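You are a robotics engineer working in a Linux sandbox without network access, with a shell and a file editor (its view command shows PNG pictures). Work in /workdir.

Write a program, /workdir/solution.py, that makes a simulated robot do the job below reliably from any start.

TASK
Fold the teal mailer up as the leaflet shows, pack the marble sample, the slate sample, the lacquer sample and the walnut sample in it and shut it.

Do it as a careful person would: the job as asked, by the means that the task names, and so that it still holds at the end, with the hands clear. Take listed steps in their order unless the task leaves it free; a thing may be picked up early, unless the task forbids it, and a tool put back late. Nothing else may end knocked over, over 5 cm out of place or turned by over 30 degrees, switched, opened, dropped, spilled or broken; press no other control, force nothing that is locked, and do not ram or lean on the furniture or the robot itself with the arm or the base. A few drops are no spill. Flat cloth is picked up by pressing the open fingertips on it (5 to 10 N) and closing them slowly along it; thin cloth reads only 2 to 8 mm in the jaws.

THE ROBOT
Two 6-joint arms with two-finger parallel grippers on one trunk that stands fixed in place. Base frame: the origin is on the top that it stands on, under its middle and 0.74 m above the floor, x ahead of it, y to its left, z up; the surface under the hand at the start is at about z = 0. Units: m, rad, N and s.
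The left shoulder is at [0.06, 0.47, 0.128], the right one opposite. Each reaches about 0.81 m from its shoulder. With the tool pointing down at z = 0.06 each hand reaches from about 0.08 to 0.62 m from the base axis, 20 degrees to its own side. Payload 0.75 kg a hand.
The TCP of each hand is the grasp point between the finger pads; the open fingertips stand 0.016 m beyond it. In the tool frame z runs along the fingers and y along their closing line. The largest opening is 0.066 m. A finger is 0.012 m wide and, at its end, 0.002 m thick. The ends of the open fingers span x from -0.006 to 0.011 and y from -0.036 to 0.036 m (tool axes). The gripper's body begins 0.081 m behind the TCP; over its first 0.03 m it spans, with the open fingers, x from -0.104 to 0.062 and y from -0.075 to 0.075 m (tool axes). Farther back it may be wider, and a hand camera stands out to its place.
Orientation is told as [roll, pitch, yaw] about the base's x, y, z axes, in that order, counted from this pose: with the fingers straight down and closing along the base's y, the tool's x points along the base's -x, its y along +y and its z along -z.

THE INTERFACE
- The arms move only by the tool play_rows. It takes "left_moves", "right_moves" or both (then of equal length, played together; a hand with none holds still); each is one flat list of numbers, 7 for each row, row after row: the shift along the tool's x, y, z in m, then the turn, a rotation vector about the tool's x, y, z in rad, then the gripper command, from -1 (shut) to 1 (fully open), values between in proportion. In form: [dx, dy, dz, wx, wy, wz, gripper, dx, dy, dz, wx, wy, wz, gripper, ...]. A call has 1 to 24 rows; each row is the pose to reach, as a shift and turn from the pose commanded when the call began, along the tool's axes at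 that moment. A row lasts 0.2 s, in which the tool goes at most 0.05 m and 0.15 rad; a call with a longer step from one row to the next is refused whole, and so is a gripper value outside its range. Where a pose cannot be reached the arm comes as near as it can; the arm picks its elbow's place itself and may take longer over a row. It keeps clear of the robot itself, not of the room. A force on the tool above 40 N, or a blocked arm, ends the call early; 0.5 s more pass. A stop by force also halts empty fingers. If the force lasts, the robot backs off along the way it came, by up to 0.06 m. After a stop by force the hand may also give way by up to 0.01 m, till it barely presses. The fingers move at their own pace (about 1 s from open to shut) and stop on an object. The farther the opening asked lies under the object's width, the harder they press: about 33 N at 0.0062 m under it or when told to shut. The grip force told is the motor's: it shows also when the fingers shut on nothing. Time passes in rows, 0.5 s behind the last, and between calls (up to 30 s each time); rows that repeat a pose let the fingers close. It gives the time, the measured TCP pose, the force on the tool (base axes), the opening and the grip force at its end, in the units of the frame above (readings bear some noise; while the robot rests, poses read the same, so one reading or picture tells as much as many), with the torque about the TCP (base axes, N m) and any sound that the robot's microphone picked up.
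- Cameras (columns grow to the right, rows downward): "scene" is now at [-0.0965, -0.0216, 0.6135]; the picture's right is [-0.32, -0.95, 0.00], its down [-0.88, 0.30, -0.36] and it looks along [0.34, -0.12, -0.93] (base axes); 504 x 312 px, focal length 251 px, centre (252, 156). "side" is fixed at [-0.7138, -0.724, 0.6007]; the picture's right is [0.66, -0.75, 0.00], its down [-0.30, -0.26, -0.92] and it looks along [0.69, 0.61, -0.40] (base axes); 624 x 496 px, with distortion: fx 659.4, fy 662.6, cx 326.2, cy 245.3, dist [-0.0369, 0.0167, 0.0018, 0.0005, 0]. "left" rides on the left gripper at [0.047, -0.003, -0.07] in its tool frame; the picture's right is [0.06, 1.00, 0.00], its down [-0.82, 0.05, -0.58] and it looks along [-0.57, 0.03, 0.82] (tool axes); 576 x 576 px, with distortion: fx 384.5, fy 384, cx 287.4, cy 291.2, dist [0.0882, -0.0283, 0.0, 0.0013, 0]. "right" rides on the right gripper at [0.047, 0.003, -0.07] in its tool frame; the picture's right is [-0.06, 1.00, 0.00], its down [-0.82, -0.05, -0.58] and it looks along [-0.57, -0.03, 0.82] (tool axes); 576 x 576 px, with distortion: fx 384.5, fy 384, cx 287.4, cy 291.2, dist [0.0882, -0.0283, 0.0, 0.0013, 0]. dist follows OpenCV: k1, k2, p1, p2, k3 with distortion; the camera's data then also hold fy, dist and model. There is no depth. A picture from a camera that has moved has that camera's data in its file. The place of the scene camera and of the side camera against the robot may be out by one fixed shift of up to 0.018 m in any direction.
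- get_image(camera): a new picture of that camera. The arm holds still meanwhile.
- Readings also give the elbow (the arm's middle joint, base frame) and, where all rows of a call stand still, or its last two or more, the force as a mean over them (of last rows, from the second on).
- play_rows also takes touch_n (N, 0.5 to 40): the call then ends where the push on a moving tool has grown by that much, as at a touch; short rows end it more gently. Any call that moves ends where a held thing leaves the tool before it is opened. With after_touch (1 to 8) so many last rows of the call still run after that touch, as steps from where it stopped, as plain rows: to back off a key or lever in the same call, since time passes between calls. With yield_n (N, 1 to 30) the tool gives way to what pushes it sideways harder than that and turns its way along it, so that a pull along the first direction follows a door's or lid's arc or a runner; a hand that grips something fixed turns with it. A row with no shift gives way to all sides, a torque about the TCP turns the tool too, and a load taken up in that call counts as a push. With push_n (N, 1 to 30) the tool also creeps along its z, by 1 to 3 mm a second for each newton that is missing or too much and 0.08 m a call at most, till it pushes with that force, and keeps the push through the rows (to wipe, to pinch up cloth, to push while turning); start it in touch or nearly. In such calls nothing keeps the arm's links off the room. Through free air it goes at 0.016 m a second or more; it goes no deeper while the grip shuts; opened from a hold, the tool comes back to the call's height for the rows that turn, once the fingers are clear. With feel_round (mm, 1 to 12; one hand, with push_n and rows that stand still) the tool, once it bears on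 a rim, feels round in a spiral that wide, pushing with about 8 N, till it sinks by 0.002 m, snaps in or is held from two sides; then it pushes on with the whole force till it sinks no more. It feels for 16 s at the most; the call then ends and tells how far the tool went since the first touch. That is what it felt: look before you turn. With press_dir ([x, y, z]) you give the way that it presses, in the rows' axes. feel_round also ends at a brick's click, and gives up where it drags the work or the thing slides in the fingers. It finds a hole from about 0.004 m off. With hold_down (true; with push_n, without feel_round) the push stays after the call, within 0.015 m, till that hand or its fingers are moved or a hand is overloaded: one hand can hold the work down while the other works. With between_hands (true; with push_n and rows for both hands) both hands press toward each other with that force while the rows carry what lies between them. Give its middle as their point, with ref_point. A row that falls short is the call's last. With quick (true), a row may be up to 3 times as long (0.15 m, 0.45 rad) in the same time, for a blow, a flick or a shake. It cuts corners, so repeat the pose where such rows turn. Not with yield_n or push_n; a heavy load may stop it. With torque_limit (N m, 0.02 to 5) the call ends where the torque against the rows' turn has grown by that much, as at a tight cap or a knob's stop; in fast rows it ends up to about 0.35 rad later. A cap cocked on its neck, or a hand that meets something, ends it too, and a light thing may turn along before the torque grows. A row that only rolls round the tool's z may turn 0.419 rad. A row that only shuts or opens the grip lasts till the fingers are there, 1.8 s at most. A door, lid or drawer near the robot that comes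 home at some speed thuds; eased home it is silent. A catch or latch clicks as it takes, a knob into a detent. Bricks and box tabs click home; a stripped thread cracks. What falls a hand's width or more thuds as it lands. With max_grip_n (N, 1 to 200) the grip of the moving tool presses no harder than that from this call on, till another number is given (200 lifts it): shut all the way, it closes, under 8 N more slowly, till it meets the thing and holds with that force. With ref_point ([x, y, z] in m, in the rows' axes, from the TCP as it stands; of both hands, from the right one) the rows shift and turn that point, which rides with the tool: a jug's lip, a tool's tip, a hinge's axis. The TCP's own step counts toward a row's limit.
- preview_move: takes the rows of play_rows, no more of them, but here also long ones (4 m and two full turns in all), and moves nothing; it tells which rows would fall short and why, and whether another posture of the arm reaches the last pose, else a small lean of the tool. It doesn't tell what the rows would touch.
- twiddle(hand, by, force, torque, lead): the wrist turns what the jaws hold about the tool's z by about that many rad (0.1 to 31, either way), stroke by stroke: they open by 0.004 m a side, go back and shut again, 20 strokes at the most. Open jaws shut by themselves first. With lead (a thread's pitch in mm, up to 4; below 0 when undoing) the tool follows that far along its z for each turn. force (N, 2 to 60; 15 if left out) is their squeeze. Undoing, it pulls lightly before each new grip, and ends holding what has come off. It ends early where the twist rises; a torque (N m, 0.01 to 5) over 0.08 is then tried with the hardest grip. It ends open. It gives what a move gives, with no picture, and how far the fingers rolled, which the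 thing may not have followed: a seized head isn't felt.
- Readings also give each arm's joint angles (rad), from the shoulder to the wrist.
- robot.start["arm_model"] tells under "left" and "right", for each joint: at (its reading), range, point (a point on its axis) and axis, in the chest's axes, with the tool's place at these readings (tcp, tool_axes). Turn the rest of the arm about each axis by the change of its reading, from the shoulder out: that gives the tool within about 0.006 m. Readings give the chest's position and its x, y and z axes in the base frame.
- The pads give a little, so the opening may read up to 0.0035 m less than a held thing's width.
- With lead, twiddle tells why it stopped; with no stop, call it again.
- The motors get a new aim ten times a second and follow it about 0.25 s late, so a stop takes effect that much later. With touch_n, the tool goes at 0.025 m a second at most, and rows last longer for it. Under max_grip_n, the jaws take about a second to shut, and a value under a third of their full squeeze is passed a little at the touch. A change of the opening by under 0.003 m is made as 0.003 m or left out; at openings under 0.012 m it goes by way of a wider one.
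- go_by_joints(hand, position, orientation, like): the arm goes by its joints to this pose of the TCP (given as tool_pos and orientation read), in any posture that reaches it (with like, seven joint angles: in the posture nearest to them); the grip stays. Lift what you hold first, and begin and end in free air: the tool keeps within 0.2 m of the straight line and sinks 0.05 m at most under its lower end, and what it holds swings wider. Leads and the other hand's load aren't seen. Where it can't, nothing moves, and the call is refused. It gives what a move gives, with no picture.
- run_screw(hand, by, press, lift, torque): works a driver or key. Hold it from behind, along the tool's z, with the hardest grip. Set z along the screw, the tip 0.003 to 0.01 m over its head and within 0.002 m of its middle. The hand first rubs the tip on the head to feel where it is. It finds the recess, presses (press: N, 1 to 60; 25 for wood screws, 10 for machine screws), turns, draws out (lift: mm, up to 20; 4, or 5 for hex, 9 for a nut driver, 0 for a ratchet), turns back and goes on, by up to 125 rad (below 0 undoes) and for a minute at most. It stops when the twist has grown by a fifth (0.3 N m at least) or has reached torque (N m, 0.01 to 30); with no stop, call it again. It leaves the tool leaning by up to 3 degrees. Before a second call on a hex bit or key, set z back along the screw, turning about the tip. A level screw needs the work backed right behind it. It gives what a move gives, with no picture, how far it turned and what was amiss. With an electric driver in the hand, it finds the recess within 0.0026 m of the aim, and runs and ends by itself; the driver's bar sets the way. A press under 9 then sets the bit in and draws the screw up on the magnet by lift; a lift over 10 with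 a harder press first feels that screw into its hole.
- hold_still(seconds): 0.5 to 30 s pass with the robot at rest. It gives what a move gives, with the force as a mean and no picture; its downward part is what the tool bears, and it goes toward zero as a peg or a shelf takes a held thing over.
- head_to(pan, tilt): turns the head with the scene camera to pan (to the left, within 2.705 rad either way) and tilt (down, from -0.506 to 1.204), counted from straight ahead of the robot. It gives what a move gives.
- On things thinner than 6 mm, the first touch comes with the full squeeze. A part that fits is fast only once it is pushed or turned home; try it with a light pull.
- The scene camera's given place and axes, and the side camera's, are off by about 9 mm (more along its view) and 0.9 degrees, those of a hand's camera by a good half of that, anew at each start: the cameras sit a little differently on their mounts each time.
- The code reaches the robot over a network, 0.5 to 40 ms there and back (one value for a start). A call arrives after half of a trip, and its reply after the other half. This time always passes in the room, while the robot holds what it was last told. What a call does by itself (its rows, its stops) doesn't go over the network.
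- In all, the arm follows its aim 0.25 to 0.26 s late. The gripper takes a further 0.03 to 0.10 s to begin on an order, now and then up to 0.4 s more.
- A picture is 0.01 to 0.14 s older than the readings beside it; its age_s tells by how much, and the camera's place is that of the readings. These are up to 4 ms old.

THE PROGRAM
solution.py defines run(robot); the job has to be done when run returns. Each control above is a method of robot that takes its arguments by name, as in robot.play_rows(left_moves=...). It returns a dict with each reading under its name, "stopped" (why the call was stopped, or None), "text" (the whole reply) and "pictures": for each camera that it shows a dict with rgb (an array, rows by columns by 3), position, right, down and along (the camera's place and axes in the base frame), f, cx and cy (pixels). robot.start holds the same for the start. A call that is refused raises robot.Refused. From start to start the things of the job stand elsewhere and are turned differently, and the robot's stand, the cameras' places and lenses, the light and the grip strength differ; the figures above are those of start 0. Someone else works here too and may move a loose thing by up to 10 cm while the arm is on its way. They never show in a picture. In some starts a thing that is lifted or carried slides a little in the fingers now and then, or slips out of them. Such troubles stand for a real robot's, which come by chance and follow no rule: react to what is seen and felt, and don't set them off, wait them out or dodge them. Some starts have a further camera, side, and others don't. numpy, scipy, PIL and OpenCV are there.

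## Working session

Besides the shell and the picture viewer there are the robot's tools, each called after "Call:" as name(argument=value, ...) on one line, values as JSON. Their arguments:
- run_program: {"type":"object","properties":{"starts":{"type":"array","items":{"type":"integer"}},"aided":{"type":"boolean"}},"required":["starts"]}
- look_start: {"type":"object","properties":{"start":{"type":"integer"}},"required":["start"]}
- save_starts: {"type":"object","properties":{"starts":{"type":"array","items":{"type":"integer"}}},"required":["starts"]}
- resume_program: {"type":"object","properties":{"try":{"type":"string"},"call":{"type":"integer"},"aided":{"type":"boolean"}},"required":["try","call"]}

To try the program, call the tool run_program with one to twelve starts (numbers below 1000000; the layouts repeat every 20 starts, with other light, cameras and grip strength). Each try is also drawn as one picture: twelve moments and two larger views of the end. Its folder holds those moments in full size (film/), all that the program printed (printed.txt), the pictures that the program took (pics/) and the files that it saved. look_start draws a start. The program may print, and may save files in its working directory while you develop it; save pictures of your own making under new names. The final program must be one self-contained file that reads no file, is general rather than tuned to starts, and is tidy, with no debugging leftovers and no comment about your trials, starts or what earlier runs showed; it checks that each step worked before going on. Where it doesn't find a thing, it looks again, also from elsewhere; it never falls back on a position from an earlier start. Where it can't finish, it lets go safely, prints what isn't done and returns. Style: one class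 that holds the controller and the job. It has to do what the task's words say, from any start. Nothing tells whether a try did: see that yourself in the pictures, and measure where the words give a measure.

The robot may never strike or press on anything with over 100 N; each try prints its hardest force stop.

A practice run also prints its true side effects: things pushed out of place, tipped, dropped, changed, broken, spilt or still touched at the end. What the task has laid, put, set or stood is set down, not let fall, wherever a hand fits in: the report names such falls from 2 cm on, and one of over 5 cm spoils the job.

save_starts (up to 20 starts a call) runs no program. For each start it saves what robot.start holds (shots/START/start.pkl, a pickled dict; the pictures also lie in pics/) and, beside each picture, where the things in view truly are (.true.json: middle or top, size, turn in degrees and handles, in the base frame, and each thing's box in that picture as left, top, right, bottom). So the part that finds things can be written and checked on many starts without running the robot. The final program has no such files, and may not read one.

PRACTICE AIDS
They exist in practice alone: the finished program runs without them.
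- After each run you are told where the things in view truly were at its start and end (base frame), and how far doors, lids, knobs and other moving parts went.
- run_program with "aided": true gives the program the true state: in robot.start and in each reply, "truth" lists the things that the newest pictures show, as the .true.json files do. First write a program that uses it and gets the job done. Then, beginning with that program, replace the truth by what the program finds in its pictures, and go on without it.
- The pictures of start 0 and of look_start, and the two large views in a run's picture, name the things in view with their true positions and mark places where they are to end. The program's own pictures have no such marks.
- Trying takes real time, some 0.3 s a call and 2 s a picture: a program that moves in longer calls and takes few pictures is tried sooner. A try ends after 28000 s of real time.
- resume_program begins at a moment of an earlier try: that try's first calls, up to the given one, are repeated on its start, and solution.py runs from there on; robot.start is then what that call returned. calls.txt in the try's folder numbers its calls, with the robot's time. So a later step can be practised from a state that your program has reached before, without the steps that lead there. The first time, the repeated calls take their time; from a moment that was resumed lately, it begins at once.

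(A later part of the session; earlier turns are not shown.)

View /workdir/pics/lay.png

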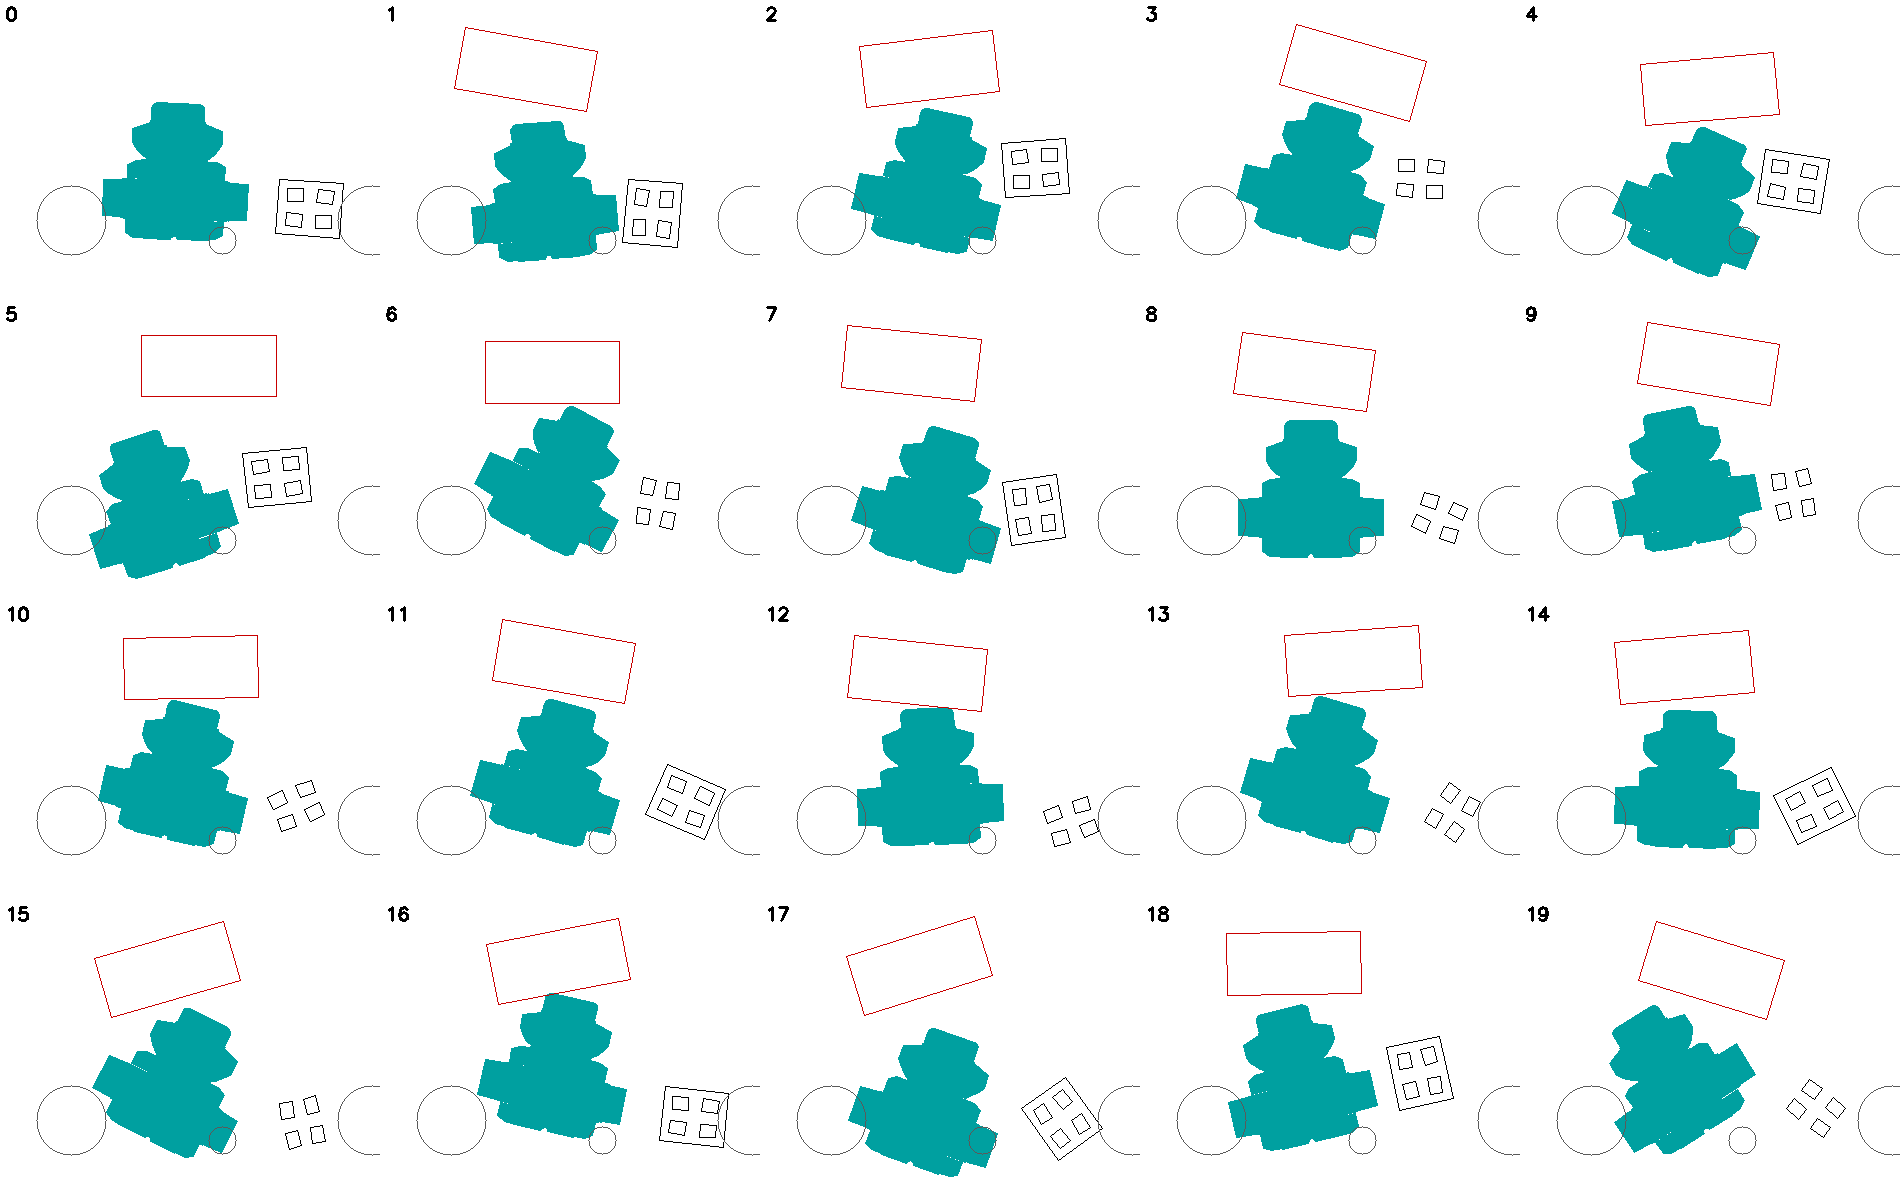

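```bash
cd /workdir/dev; cat lay.py; cat vis0.py | head -40
```

```text
import json,glob,numpy as np,cv2
exec(open('core1.py').read()+open('model1.py').read())
tiles=[]
for k in range(20):
    T={}
    for f in glob.glob(f'../shots/{k}/pics/*.true.json')+glob.glob(f'../shots/{k}/*.true.json'):
        j=json.load(open(f)); j=j if isinstance(j,list) else j.get('things',j)
        for t in j: T[t['name']+(str(t['centre']) if 'towel' in t['name'] else '')]=t
    im=np.full((300,380,3),255,np.uint8); px=lambda P:np.c_[190+(0.1-np.atleast_2d(P)[:,1])*320,240-np.atleast_2d(P)[:,0]*320].astype(np.int32)
    m=T['teal mailer']; B=pose(spin(Z*rad(m['yaw']+90)),m['centre'])
    for n,p in PANELS.items(): cv2.fillPoly(im,[px(at(B,np.c_[p.outline,0*p.outline[:,0]]))],(160,160,0))
    o=[]
    for n,t in T.items():
        if 'teal' in n or 'size' not in t or 'centre' not in t: continue
        a,b=t['size'][:2]; C=at(pose(spin(Z*rad(t.get('yaw',0))),t['centre']),A([[a,b,0],[-a,b,0],[-a,-b,0],[a,-b,0]])/2)
        cv2.polylines(im,[px(C)],True,(0,0,200) if 'leaf' in n else (0,0,0))
        if 'leaf' in n: o.append('leaf xmin %.3f y %.2f..%.2f'%(C[:,0].min(),C[:,1].min(),C[:,1].max()))
        if 'board' in n: o.append('board ymax %.3f x %.2f..%.2f'%(C[:,1].max(),C[:,0].min(),C[:,0].max()))
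    for c,r in(((0,0),.045),((.06,.47),.11),((.06,-.47),.11)): cv2.circle(im,tuple(px(A(c))[0].tolist()),int(r*320),(90,90,90),1)
    cv2.putText(im,str(k),(5,20),0,.6,(0,0,0),2); tiles.append(im); print(k,m['centre'][:2],m['yaw']+90,*sorted(o))
cv2.imwrite('../pics/lay.png',np.vstack([np.hstack(tiles[i:i+5]) for i in range(0,20,5)]))
import numpy as np,cv2,json,glob
def load(f):
    c=json.load(open(f[:-4]+'.json')); c={k:(np.array(v) if isinstance(v,list) else v) for k,v in c.items()}
    c['rgb']=cv2.imread(f)[...,::-1].copy(); return c
def proj(c,P,R=None,p=None):
    R=np.array([c['right'],c['down'],c['along']]).T if R is None else R
    p=c['position'] if p is None else p
    Q=(P-p)@R; z=np.maximum(Q[...,2],1e-4); x=Q[...,0]/z; y=Q[...,1]/z
    if 'dist' in c:
        k1,k2,p1,p2,k3=c['dist']; r2=np.minimum(x*x+y*y,2.0); d=1+k1*r2+k2*r2**2+k3*r2**3
        x,y=x*d+2*p1*x*y+p2*(r2+2*x*x),y*d+p1*(r2+2*y*y)+2*p2*x*y
    return np.stack([c['f']*x+c['cx'],c.get('fy',c['f'])*y+c['cy']],-1)
def rect(c,org,yaw,ur=(-0.16,0.34),vr=(-0.26,0.26),res=0.001,z=0.003,R=None,p=None):
    u=np.arange(ur[1],ur[0],-res); v=np.arange(vr[1],vr[0],-res)
    U,V=np.meshgrid(u,v,indexing='ij'); ca,sa=np.cos(yaw),np.sin(yaw)
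    P=np.stack([org[0]+ca*U-sa*V,org[1]+sa*U+ca*V,0*U+z],-1)
    m=proj(c,P,R,p).astype(np.float32)
    return cv2.remap(c['rgb'],m[...,0],m[...,1],cv2.INTER_CUBIC)
```

```bash
cd /workdir; ls; ls dev
```

```text
dev
pics
runs
shots
solution.py
start0
aid1.py
base0.py
base1.py
cal0.pkl
cal9.pkl
calfit.py
calfit2.py
core1.py
d1.py
exp14.py
exp16.py
exp18.py
exp19.py
exp20.py
exp21.py
exp22.py
exp25.py
fake.py
fit0.py
job1.py
kin.py
lay.py
mk.sh
model1.py
p1.py
p2.py
p3.py
p4.py
p5.py
p6.py
plan.py
trk.py
trk2.py
trk3.py
trk4.py
vis0.py
```

```bash
cd /workdir/dev; cat core1.py
```

```text
import re
from types import SimpleNamespace
import cv2
import numpy as np
from scipy.spatial.transform import Rotation
A = np.array
rad, deg = np.radians, np.degrees
HANDS = ('left', 'right')
JOINTS = [0, 1, 3, 4, 5, 6]
FRICTION = A([.0045, .026, .008, 0., 0., .002])
STIFFNESS = A([95., 265., 200., 25., 45., 10.])
TIP = A([.005, 0., .016])
JAW = .066
X, Y, Z = np.eye(3)

def unit(v): return np.asarray(v, float) / np.linalg.norm(v)
def pose(rotation=np.eye(3), position=(0, 0, 0)):
    T = np.eye(4); T[:3, :3] = rotation; T[:3, 3] = position
    return T
def shift(v): return pose(position=v)
def spin(v): return cv2.Rodrigues(np.asarray(v, float))[0]
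def turn(axis, angle, point=(0, 0, 0)):
    R = spin(np.asarray(axis, float) * angle)
    return pose(R, point - R @ point)
def rotvec(R): return Rotation.from_matrix(R[:3, :3]).as_rotvec()
def inv(T): return pose(T[:3, :3].T, -T[:3, :3].T @ T[:3, 3])
def at(T, p): return np.asarray(p, float) @ T[:3, :3].T + T[:3, 3]
def gap(a, b): return np.r_[b[:3, 3] - a[:3, 3], rotvec(b[:3, :3] @ a[:3, :3].T)]
def blend(a, b, t):
    d = gap(a, b) * t
    return pose(spin(d[3:]) @ a[:3, :3], a[:3, 3] + d[:3])
def tool(point, along, closing, spot=TIP):
    z = unit(along); y = unit(closing - z * (z @ closing))
    R = np.c_[np.cross(y, z), y, z]
    return pose(R, point - R @ spot)
def lean(tilt, heading):
    t, h = rad(tilt), rad(heading)
    return A([np.sin(t) * np.cos(h), np.sin(t) * np.sin(h), -np.cos(t)])
def hand(point, tilt, heading, roll=0, finger=0.):
    along = lean(tilt, heading)
    return tool(point, along, spin(along * rad(roll)) @ lean(tilt + 90, heading), TIP + Y * finger)
def mm(*v): return A(v, float) / 1000
def place(x, y, yaw): return pose(spin(Z * rad(yaw)), (x, y, 0))
def ramp(t, knots):
    knots = A(knots, float)
    return [np.interp(t, knots[:, 0], column) for column in knots.T[1:]]

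class Core:
    def __init__(s, robot):
        s.robot, s.last, s.arm = robot, robot.start, {}
        chest = A(robot.start['chest position'])
        for h in HANDS:
            m = (robot.start.get('arm_model') or s.models)[h]
            axis = A(m['axis'])[JOINTS]
            s.arm[h] = SimpleNamespace(zero=A(m['at'])[JOINTS], range=A(m['range'])[JOINTS], point=A(m['point'])[JOINTS] + chest,
                axis=axis / np.linalg.norm(axis, axis=1)[:, None], home=pose(Rotation.from_matrix(A(m['tool_axes']).T).as_matrix(), m['tcp'] + chest),
                offset=np.zeros(6), mount=np.eye(4), slack=np.zeros(6), trim=np.zeros(6), lags=[], load=np.zeros(3), opening=s.last[h + '_grip_width'])
            s.resync(h)
    def fk(s, h, q):
        a = s.arm[h]; T = np.eye(4); P = np.empty((6, 3)); W = np.empty((6, 3))
        for i in range(6):
            P[i], W[i] = at(T, a.point[i]), T[:3, :3] @ a.axis[i]
            T = T @ turn(a.axis[i], q[i] - a.zero[i], a.point[i])
        T = T @ a.home
        return T, np.r_[np.cross(W, T[:3, 3] - P).T, W.T]
    def ik(s, h, goal, q):
        w = A([1, 1, 1, .2, .2, .2]); lo, hi = s.arm[h].range.T
        for _ in range(40):
            T, J = s.fk(h, q); e = gap(T, goal) * w; J = J * w[:, None]
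            if e @ e < 1e-9: break
            d = J.T @ np.linalg.solve(J @ J.T + 5e-5 * np.eye(6), e)
            q = np.clip(q + d * min(1, .4 / max(abs(d).max(), 1e-9)), lo, hi)
        return q, np.sqrt(e @ e)
    def read(s, h):
        return pose(Rotation.from_euler('xyz', s.last[h + '_orientation']).as_matrix() @ np.diag([-1., 1, -1]), s.last[h + '_tool_pos'])
    def joints(s, h): return s.ik(h, s.read(h), A(s.last[h + '_joint angles'])[JOINTS])[0]
    def where(s, h): return s.fk(h, s.joints(h) + s.arm[h].offset)[0]
    def resync(s, h):
        a = s.arm[h]; a.aim = s.read(h); a.q = s.joints(h); a.goal = s.where(h); a.slack = np.zeros(6); a.trim = np.zeros(6); a.load = np.zeros(3)
    def line(s, h, goal, opening=None, start=None, step=.035, load=None):
        a = s.arm[h]; start = a.goal if start is None else start; d = gap(start, goal)
        n = max(1, int(np.ceil(max(np.linalg.norm(d[:3]) / step, np.linalg.norm(d[3:]) / min(.11, step * 8)))))
        return [(blend(start, goal, k / n), opening, load) for k in range(1, n + 1)]
    def aims(s, h, path):
        a = s.arm[h]; out = []
        for T, opening, load in path:
            q, miss = s.ik(h, T, a.q + a.offset)
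            if miss > .002: print('   ik miss', h, round(miss, 4), q.round(2))
            a.load = a.load if load is None else A(load, float)
            a.opening = a.opening if opening is None else opening
            J = s.fk(h, q)[1]; strain = J[:3].T @ a.load / STIFFNESS
            q = q - a.offset
            a.trim *= np.exp(-abs(q - a.q) / .03)
            a.slack = np.clip(a.slack + (q - a.q) / .004, -1, 1); a.q, a.goal = q, T
            a.drag = FRICTION * a.slack
            a.drag[1] *= max(.15, np.hypot(*(at(T, -.2 * Z) - a.point[1])[:2]) - .05)
            weight = A([w * (np.exp(-((q - p) ** 2) @ [1, 6, 3, 3, 2, .3] / .8) + .02) for p, w, _ in a.lags]).reshape(-1, 6)
            bias = (weight * A([r for _, _, r in a.lags]).reshape(-1, 6)).sum(0) / (weight.sum(0) + .3)
            a.lead = a.drag + bias + a.trim + strain
            out.append((s.fk(h, q + a.lead)[0], a.opening))
        return out
    def play(s, **paths):
        n = max(map(len, paths.values()))
        aims = {h: [(s.arm[h].aim, None)] + s.aims(h, p + p[-1:] * (n - len(p))) for h, p in paths.items()}
        rows = {h: [] for h in aims}
        for k in range(n):
            d = A([gap(p[k][0], p[k + 1][0]) for p in aims.values()])
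            m = 1 + int(max(np.linalg.norm(d[:, :3], axis=1).max() / .048, np.linalg.norm(d[:, 3:], axis=1).max() / .145))
            for h, p in aims.items(): rows[h] += [(blend(p[k][0], p[k + 1][0], j / m), p[k + 1][1]) for j in range(1, m + 1)]
        for i in range(0, len(rows[h]), 24):
            moves = {}
            for h in rows:
                back = inv(s.arm[h].aim); moves[h + '_moves'] = flat = []
                for T, opening in rows[h][i:i + 24]:
                    D = back @ T; flat += [*D[:3, 3].tolist(), *rotvec(D).tolist(), float(np.clip(2 * opening / JAW - 1, -1, 1))]
                s.arm[h].aim = T
            s.last = s.robot.play_rows(**moves); s.called()
            notes = [l for l in s.last['text'].split('\n') if 'short' in l or 'stopped' in l or l.split(':')[0] not in s.last and not l.startswith(('stops so far', 'head'))]
            if notes: print('   TEXT', ' | '.join(notes)[:500])
            if s.last['stopped'] or 'short' in s.last['text']:
                for h in (HANDS if s.last['stopped'] else rows): s.resync(h)
                return False
        return True
    def called(s): pass
    def learn(s, h, before):
        a = s.arm[h]; q = s.joints(h); lag = a.q + a.lead - q - a.drag
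        moved = (abs(q - before) > .004) & ((q - before) * a.slack > 0) | (FRICTION == 0)
        if abs(lag).max() < .06: a.lags = a.lags[-60:] + [(q, moved * 1., lag)]
    def settle(s, h, tolerance=.0012, tries=3):
        a = s.arm[h]
        for k in range(tries):
            if np.linalg.norm(gap(s.where(h), a.goal)[:3]) < tolerance: return
            e = a.q - s.joints(h); back = (e * a.slack < 0) & (abs(e) > .002) & (FRICTION > 0)
            a.slack = np.where(back, np.sign(e), a.slack)
            a.trim = np.where(back, 0, a.trim + np.where((e * a.slack > 0) | (FRICTION == 0), .8 * e, 0))
            s.play(**{h: [(a.goal, None, None)]})
    def insist(s, h, tolerance=.0012, tries=3):
        a = s.arm[h]
        for _ in range(tries):
            if np.linalg.norm(gap(s.where(h), a.goal)[:3]) < tolerance: return
            a.trim += .9 * (a.q - s.joints(h))
            s.play(**{h: [(a.goal, None, None)]})
    def go(s, h, goal, opening=None, step=.035, exact=False, load=None, hold=0):
        p = s.line(h, goal, opening, step=step, load=load); before = s.joints(h)
        ok = s.play(**{h: p + p[-1:] * hold})
        if ok and exact is not None and not s.arm[h].load.any(): s.learn(h, before)
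        if ok and exact: s.settle(h)
        return ok
    def posture(s, h, goal):
        shoulder = s.arm[h].point[0]; wrist = at(goal, -.2 * Z) - shoulder
        waist = np.arctan2(wrist[1], wrist[0]) * s.arm[h].axis[0][2]
        found = [s.ik(h, goal, A([waist, .2, 1.9, 0, 1., roll])) for roll in (0, -2, 2)]
        return min(found, key=lambda f: f[1] * 1e3 + abs(f[0][3]) + (f[0][4] < 0))[0]
    def swing(s, h, goal, opening=None):
        a = s.arm[h]; start, end = a.q + a.offset, s.posture(h, goal)
        n = 1 + int(max(abs(end - start) * [12, 12, 10, 7, 7, 6]))
        return s.play(**{h: [(s.fk(h, start + (end - start) * k / n)[0], opening, (0, 0, 0)) for k in range(1, n + 1)]})
    def wait(s, seconds):
        while seconds > 0:
            s.last = s.robot.hold_still(seconds=min(seconds, 30)); seconds -= 30; s.called()
```

```bash
cd /workdir/dev; cat model1.py aid1.py job1.py exp22.py mk.sh
```

```text
CARD = .003
SIDE = {'left': 1, 'right': -1}

def panels():
    both = lambda half: half + [(u, -v) for u, v in half[::-1]]
    table = {
        'base': (None, (0, 0), Y, both([(61.5, 98.3), (-61.3, 98.3)])),
        'front wall': ('base', (-61.3, 0), Y, both([(-61.3, 95), (-124, 95), (-124, 11), (-117, 8), (-113, 2)])),
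        'back wall': ('base', (61.5, 0), -Y, both([(124.6, 95), (61.5, 95)])),
        'lid': ('back wall', (124.6, 0), -Y, both([(244.1, 87), (124.6, 87)])),
        'tuck flap': ('lid', (244.1, 0), -Y, both([(302, 65), (299.5, 74), (293, 80.5), (284, 83), (244.1, 83)]))}
    ear = [(122, 95), (120.5, 129), (107, 152), (64.5, 152), (64.5, 95)]
    for side, k in SIDE.items():
        for name, parent, v, outline in (
                ('front ear', 'front wall', 95, [(-u, v) for u, v in ear[::-1]]),
                ('back ear', 'back wall', 95, ear),
                ('lid wing', 'lid', 87, [(238, 87), (220, 141), (177, 141), (160, 131), (147, 120), (136, 108), (128, 95), (127, 87)]),
                ('outer wall', 'base', 98.3, [(62, 98.3), (62, 161.3), (-62, 161.3), (-62, 98.3)]),
                ('wall top', side + ' outer wall', 161.3, [(60, 161.3), (60, 168.1), (-60, 168.1), (-60, 161.3)]),
                ('inner wall', side + ' wall top', 168.1, [(59, 168.1), (56, 226), (-56, 226), (-59, 168.1)])):
            table[side + ' ' + name] = (parent, (0, k * v), k * X, [(u, k * v) for u, v in outline[::k]])
    return {name: SimpleNamespace(parent=parent, hinge=A([u, v, 1.5]) / 1000, axis=axis, outline=A(outline) / 1000)
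            for name, (parent, (u, v), axis, outline) in table.items()}

PANELS = panels()

def unfold(place, angles):
    frames = {'base': place}
    for name, p in PANELS.items():
        if p.parent: frames[name] = frames[p.parent] @ turn(p.axis, rad(angles.get(name, 0.)), p.hinge)
    return frames
import builtins, pickle, os
np.set_printoptions(precision=4,suppress=True,linewidth=200)
_log=open('log.txt','w')
def print(*a): builtins.print(*a,file=_log,flush=True)
CAL={0:{'left':[5.79,-1.42,2.98,-26.11,4.34,28.68],'right':[4.56,2.76,-5.64,-19.31,18.48,-22.24]}}
class Aid(Core):
    def __init__(s,robot,resume=None):
        s.n=0; s.T={t['name']:t for t in robot.start.get('truth',[])}
        if resume:
            d=pickle.load(open('/workdir/runs/%s/state_%s.pkl'%resume,'rb')); s.__dict__.update(d); s.robot=robot
        else:
            Core.__init__(s,robot)
            for h in HANDS: s.arm[h].offset=A(CAL[0][h])/1000; s.resync(h)
    def called(s): s.n+=1
    def mark(s,name):
        s.wait(0.5)
        d={k:v for k,v in s.__dict__.items() if k!='robot'}; d['last']={k:v for k,v in s.last.items() if k!='pictures'}
        pickle.dump(d,open('state_%s.pkl'%name,'wb')); print('MARK',name,'call',s.n,'t',s.last['time_s'])
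    def show(s,h,tag=''):
        T=s.where(h); e=gap(s.arm[h].goal,T)
        print(tag,h[0],'tip',at(inv(s.B),at(T,TIP))*1000//.1/10,'err',(e[:3]*1000).round(1),deg(e[3:]).round(1),'F',s.last[h+'_wrist_force'],'w',s.last[h+'_grip_width'],'q',s.arm[h].q.round(2))
    def tr(s,tag='',cams=('scene',)):
        T={}
        for c in cams:
            r=s.robot.get_image(camera=c); s.called()
            for t in r['truth']: T[t['name']]=t
        s.T.update(T); s.ang={n[12:]:t['now'] for n,t in s.T.items() if 'now' in t and 'mailer' in n}
        m=s.T['teal mailer']
        if 'teal mailer' in T:
            s.B=pose(spin(Z*rad(m['yaw']+90)),[*m['centre'][:2],0])
            F=unfold(np.eye(4),s.ang); P=[((0,0),m['centre'])]
            for n,p in PANELS.items():
                t=T.get('teal mailer '+n)
                if t and n not in('base',) and 'ear' not in n and 'wing' not in n and (p.parent=='base' or 'teal mailer '+p.parent in T and abs(s.ang.get(p.parent,0))<1): P.append((at(F[n],p.hinge)[:2],t['pivot']))
            a=A([complex(*p[0]) for p in P]); b=A([complex(*p[1][:2]) for p in P])
            r=((b-b.mean())*np.conj(a-a.mean())).sum()+.001*np.exp(1j*rad(m['yaw']+90)); r/=abs(r); o=b.mean()-r*a.mean()
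            s.B=pose(spin(Z*np.angle(r)),[o.real,o.imag,0])
        print('TR',tag,'t',s.last['time_s'],m['centre'] if 'teal mailer' in T else '?',round(deg(rotvec(s.B)[2]),1),'tilt',m.get('tilt'),{''.join(w[:2] if w in('wall','wing') else w[0] for w in n[12:].split()):t['now'] for n,t in T.items() if 'now' in t and 'mailer' in n and abs(t['now'])>0.5})
    def head(s,pan,tilt):
        s.last=s.robot.head_to(pan=pan,tilt=tilt); s.called()
    def press(s,h,goal,force):
        """down onto a surface at goal, then bear on it"""
        s.go(h,shift(Z*.012)@goal,exact=True)
        s.go(h,shift(-Z*.001)@goal,step=.005,load=[0,0,-6]); s.show(h,'touch')
        z=s.where(h)[2,3]-goal[2,3]
        s.go(h,shift(Z*z)@goal,load=[0,0,-force],hold=1); s.show(h,'press')
        return z
CREASE = 2.4
class Job(Aid):
    def look(s, tag='', cams=('scene',)): s.tr(tag, cams)
    def on(s, name, point, **angles):
        return at(unfold(s.B, {**s.ang, **angles})[name], point)
    def travel(s, h, goal, opening=0., rise=.07, back=.03):
        a = s.arm[h]
        s.go(h, shift(Z * rise) @ a.goal, load=(0, 0, 0), exact=None)
        s.swing(h, shift(Z * rise) @ goal @ shift(-Z * back), opening)
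    def bear(s, h, goal, force):
        s.go(h, shift(Z * .012) @ goal, exact=True)
        s.go(h, shift(-Z * .001) @ goal, step=.005, load=(0, 0, -6))
        z = s.where(h)[2, 3] - goal[2, 3]
        load = 6
        while True:
            load = min(force, load + 6, load + (31 - np.linalg.norm(s.last[h + '_wrist_force'])) / 1.5)
            s.go(h, shift(Z * z) @ goal, load=(0, 0, -load)); s.show(h, 'bear %.0f' % load)
            if load >= force or np.linalg.norm(s.last[h + '_wrist_force']) > 27: break
        return z
    def hold(s, h, u, v, tilt, heading, roll=0, force=22, **way):
        goal = s.B @ hand(mm(u, v, 4), tilt, heading, roll)
        s.travel(h, goal, **way); s.bear(h, goal, force)
    def slide(s, target, force=9, hands=HANDS):
        grips = {h: inv(s.B) @ s.arm[h].goal for h in hands}; d = gap(s.B, target)
        n = 2 + int(max(np.linalg.norm(d[:3]) / .009, abs(d[5]) / .04)); paths = {}
        for h, G in grips.items():
            way = unit((target @ G - s.B @ G)[:3, 3] + 1e-9)
            paths[h] = [(blend(s.B, target, k / n) @ G, None, force * (.5 * way - Z)) for k in range(1, n + 1)] + [(target @ G, None, -force * Z)]
        s.play(**paths); s.B = target
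    def pry(s, h, name, edge, tilt, heading, roll, push, top):
        p = PANELS[name]; inward = np.cross(p.axis, Z); radius = (p.hinge - edge) @ inward
        finger = -.001 * np.cos(rad(roll)); R = s.B[:3, :3]
        P = lambda point: s.B @ hand(point, tilt, heading, roll, finger)
        start = P(edge - inward * .014)
        s.travel(h, start); z = s.bear(h, start, 5)
        s.go(h, P(edge + Z * z), step=.005, load=R @ (push * inward - 5 * Z)); s.show(h, 'slid')
        rows = []
        for t in rad(np.arange(0, top + 1, 2.)):
            out, up = -inward * np.cos(t) + Z * np.sin(t), inward * np.sin(t) + Z * np.cos(t)
            rows.append((P(edge + Z * z + (inward + out) * radius), None, R @ (-push * out + .2 * push * up * min(1, 3 * t))))
        s.play(**{h: rows}); s.show(h, 'pried'); s.look('pried', ('scene', h))
        s.go(h, shift(R @ (-inward * .025 + Z * .02)) @ s.arm[h].goal, load=(0, 0, 0))
        return z
    def ear_grip(s, B, wall, ear, slant, finger=0.):
        F = unfold(B, {'back wall': wall, 'right back ear': ear})['right back ear']
        return F @ tool(mm(101, -122, 1.5), A([-np.sin(rad(slant)), np.cos(rad(slant)), 0]), Z, TIP + Y * finger)
    def raise_back_wall(s):
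        s.hold('left', -10, -10, 42, -10, 180, 15); s.look('held')
        s.pry('right', 'right back ear', mm(92, -152, 0), 35, 100, 0, 5, 56); s.look('off', ('scene', 'right'))
        if s.ang['right back ear'] < 10: return
        w = .05; P = lambda v: s.B @ hand(mm(101, v, 5), 40, 108, 0, -w / 2 - .001)
        s.go('right', P(-170), w, exact=True); s.go('right', P(-128), step=.008)
        s.go('right', s.ear_grip(s.B, 0, 52, 15, -w / 2 - .002), step=.008)
        s.play(right=[(s.ear_grip(s.B, 0, 52, 15, -k * (w / 2 + .002)), w * k, None) for k in (.85, .7, .55, .4, .25, .1, 0, 0, 0)]); s.show('right', 'grip')
        way = [(0, 52, 15), (25, 55, 24), (50, 50, 34), (75, 37, 43), (102, 20, 47)]
        holder = inv(s.B) @ s.arm['left'].goal
        def swing(angles, start, end, pushing):
            left, right = [], []
            for t, k in angles:
                B = blend(start, end, k); normal = B[:3, :3] @ A([-np.sin(rad(t)), 0, np.cos(rad(t))])
                left.append((B @ holder, None, (5 * (0 < k < 1) * pushing, 0, -12)))
                right.append((s.ear_grip(B, t, *ramp(t, way)), None, normal * min(t / 5, 3 + t / 30) * pushing))
            s.play(left=left, right=right)
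        swing([(t, np.clip((t - 40) / 55, 0, 1)) for t in np.linspace(0, 102, 26)], s.B, place(.18, .19, 0), 1); s.show('right', 'turned'); s.show('left')
        s.wait(7); s.look('turned', ('scene', 'right'))
        swing([(102 - 42 * k, k) for k in np.linspace(0, 1, 14)], place(.18, .19, 0), place(.175, .18, -22), 0); s.show('right', 'back'); s.show('left'); s.look('back')
        s.go('right', s.arm['right'].goal, .03, hold=2); s.go('right', s.arm['right'].goal @ shift(-Z * .045)); s.go('right', shift(-Y * .06) @ s.arm['right'].goal, 0); s.look('released', ('scene', 'right'))
    def pusher(s, name, spot, knots, angle):
        local = at(unfold(np.eye(4), {**s.ang, name: angle})[name], mm(*spot, -2.5)); local[2] = max(local[2], .005)
        return s.B @ hand(local, *ramp(angle, knots))
    def crease(s, h, name, spot, knots, start, target, top):
        p = PANELS[name]; radius = abs((p.hinge - mm(*spot, 0)) @ np.cross(p.axis, Z)); length = np.ptp(p.outline @ p.axis[:2])
        for attempt in range(3):
            rest = s.ang[name]
            def row(t, bend):
                normal = unfold(s.B, {**s.ang, name: t})[name][:3, 2]
                return s.pusher(name, spot, knots, t), None, normal * CREASE * length * rad(np.clip(bend, 0, .42 * t + 5)) / radius
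            s.play(**{h: [row(t, t - rest) for t in np.linspace(start, top, 2 + int((top - start) / 6))]}); s.show(h, 'swept')
            s.insist(h); s.wait(5); s.insist(h); s.wait(4); s.show(h, 'dwelt'); s.look('at %.0f' % top, ('scene', h))
            start = .63 * top - 22
            s.play(**{h: [row(t, t - start - 18) for t in np.linspace(top, start, 10)]}); s.look('rest ' + name, ('scene', h))
            if s.ang[name] > target - 2: return
            top += (target - s.ang[name]) / .63
    def back_wall(s):
        s.hold('left', -114, 0, 45, 5, 180, 15); s.look('held')
        knots = [(58, 68, 158, 180), (90, 60, 158, 170), (146, 40, 158, 150)]; spot = (113, -20); start = s.ang['back wall']
        goal = s.pusher('back wall', spot, knots, start); R = s.B[:3, :3]
        s.swing('right', shift(R @ mm(30, -170, 60)) @ goal, 0)
        for d in (mm(30, -100, 10), mm(30, 0, 10), mm(6, 0, 3)): s.go('right', shift(R @ d) @ goal)
        s.crease('right', 'back wall', spot, knots, start, 86, 141)
        s.go('right', shift(R @ mm(20, -170, 40)) @ s.arm['right'].goal)
    def front_wall(s):
        s.swing('right', shift(s.B[:3, :3] @ mm(0, -90, 90)) @ s.B @ hand(mm(22, -116, 4), 42, 90, 0))
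        s.bear('right', s.B @ hand(mm(22, -116, 4), 42, 90, 0), 22); s.look('held')
        s.pry('left', 'front wall', mm(-124, -66, 0), 42, -5, 180, 9, 44); s.look('front off', ('scene', 'left'))
        if s.ang['front wall'] < 8: return
        knots = [(0, 42, -5, 180), (100, 42, -5, 180), (146, 32, -5, 180)]; spot = (-113, -66)
        s.go('left', shift(s.B[:3, :3] @ mm(-22, 0, 0)) @ s.pusher('front wall', spot, knots, 5), exact=True)
        s.crease('left', 'front wall', spot, knots, 5, 86, 141)
        s.go('left', shift(s.B[:3, :3] @ mm(-30, 0, 50)) @ s.arm['left'].goal)
def run(robot):
    s=Job(robot); s.head(0.5,1.2); s.look('start')
    s.hold('left',-60,10,40,-25,180,force=9,rise=.05)
    s.hold('right',170,-40,40,100,0,force=9,rise=.05)
    s.slide(place(.072,.21,-2)); s.look('slid')
    s.raise_back_wall(); s.mark('raised')
    if s.ang['back wall']<40: return
    s.back_wall(); s.mark('back')
    if s.ang['back wall']<75: return
    s.front_wall(); s.mark('front')
FAKE={'off':{'right back ear':22},'released':{'B':(.17,.18,-20),'back wall':59},'rest back wall':{'back wall':86,'right back ear':-8},'front off':{'front wall':17},'rest front wall':{'front wall':86}}
#!/bin/sh
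cd /workdir/dev; cat core1.py model1.py aid1.py job1.py "$@" > ../solution.py
```

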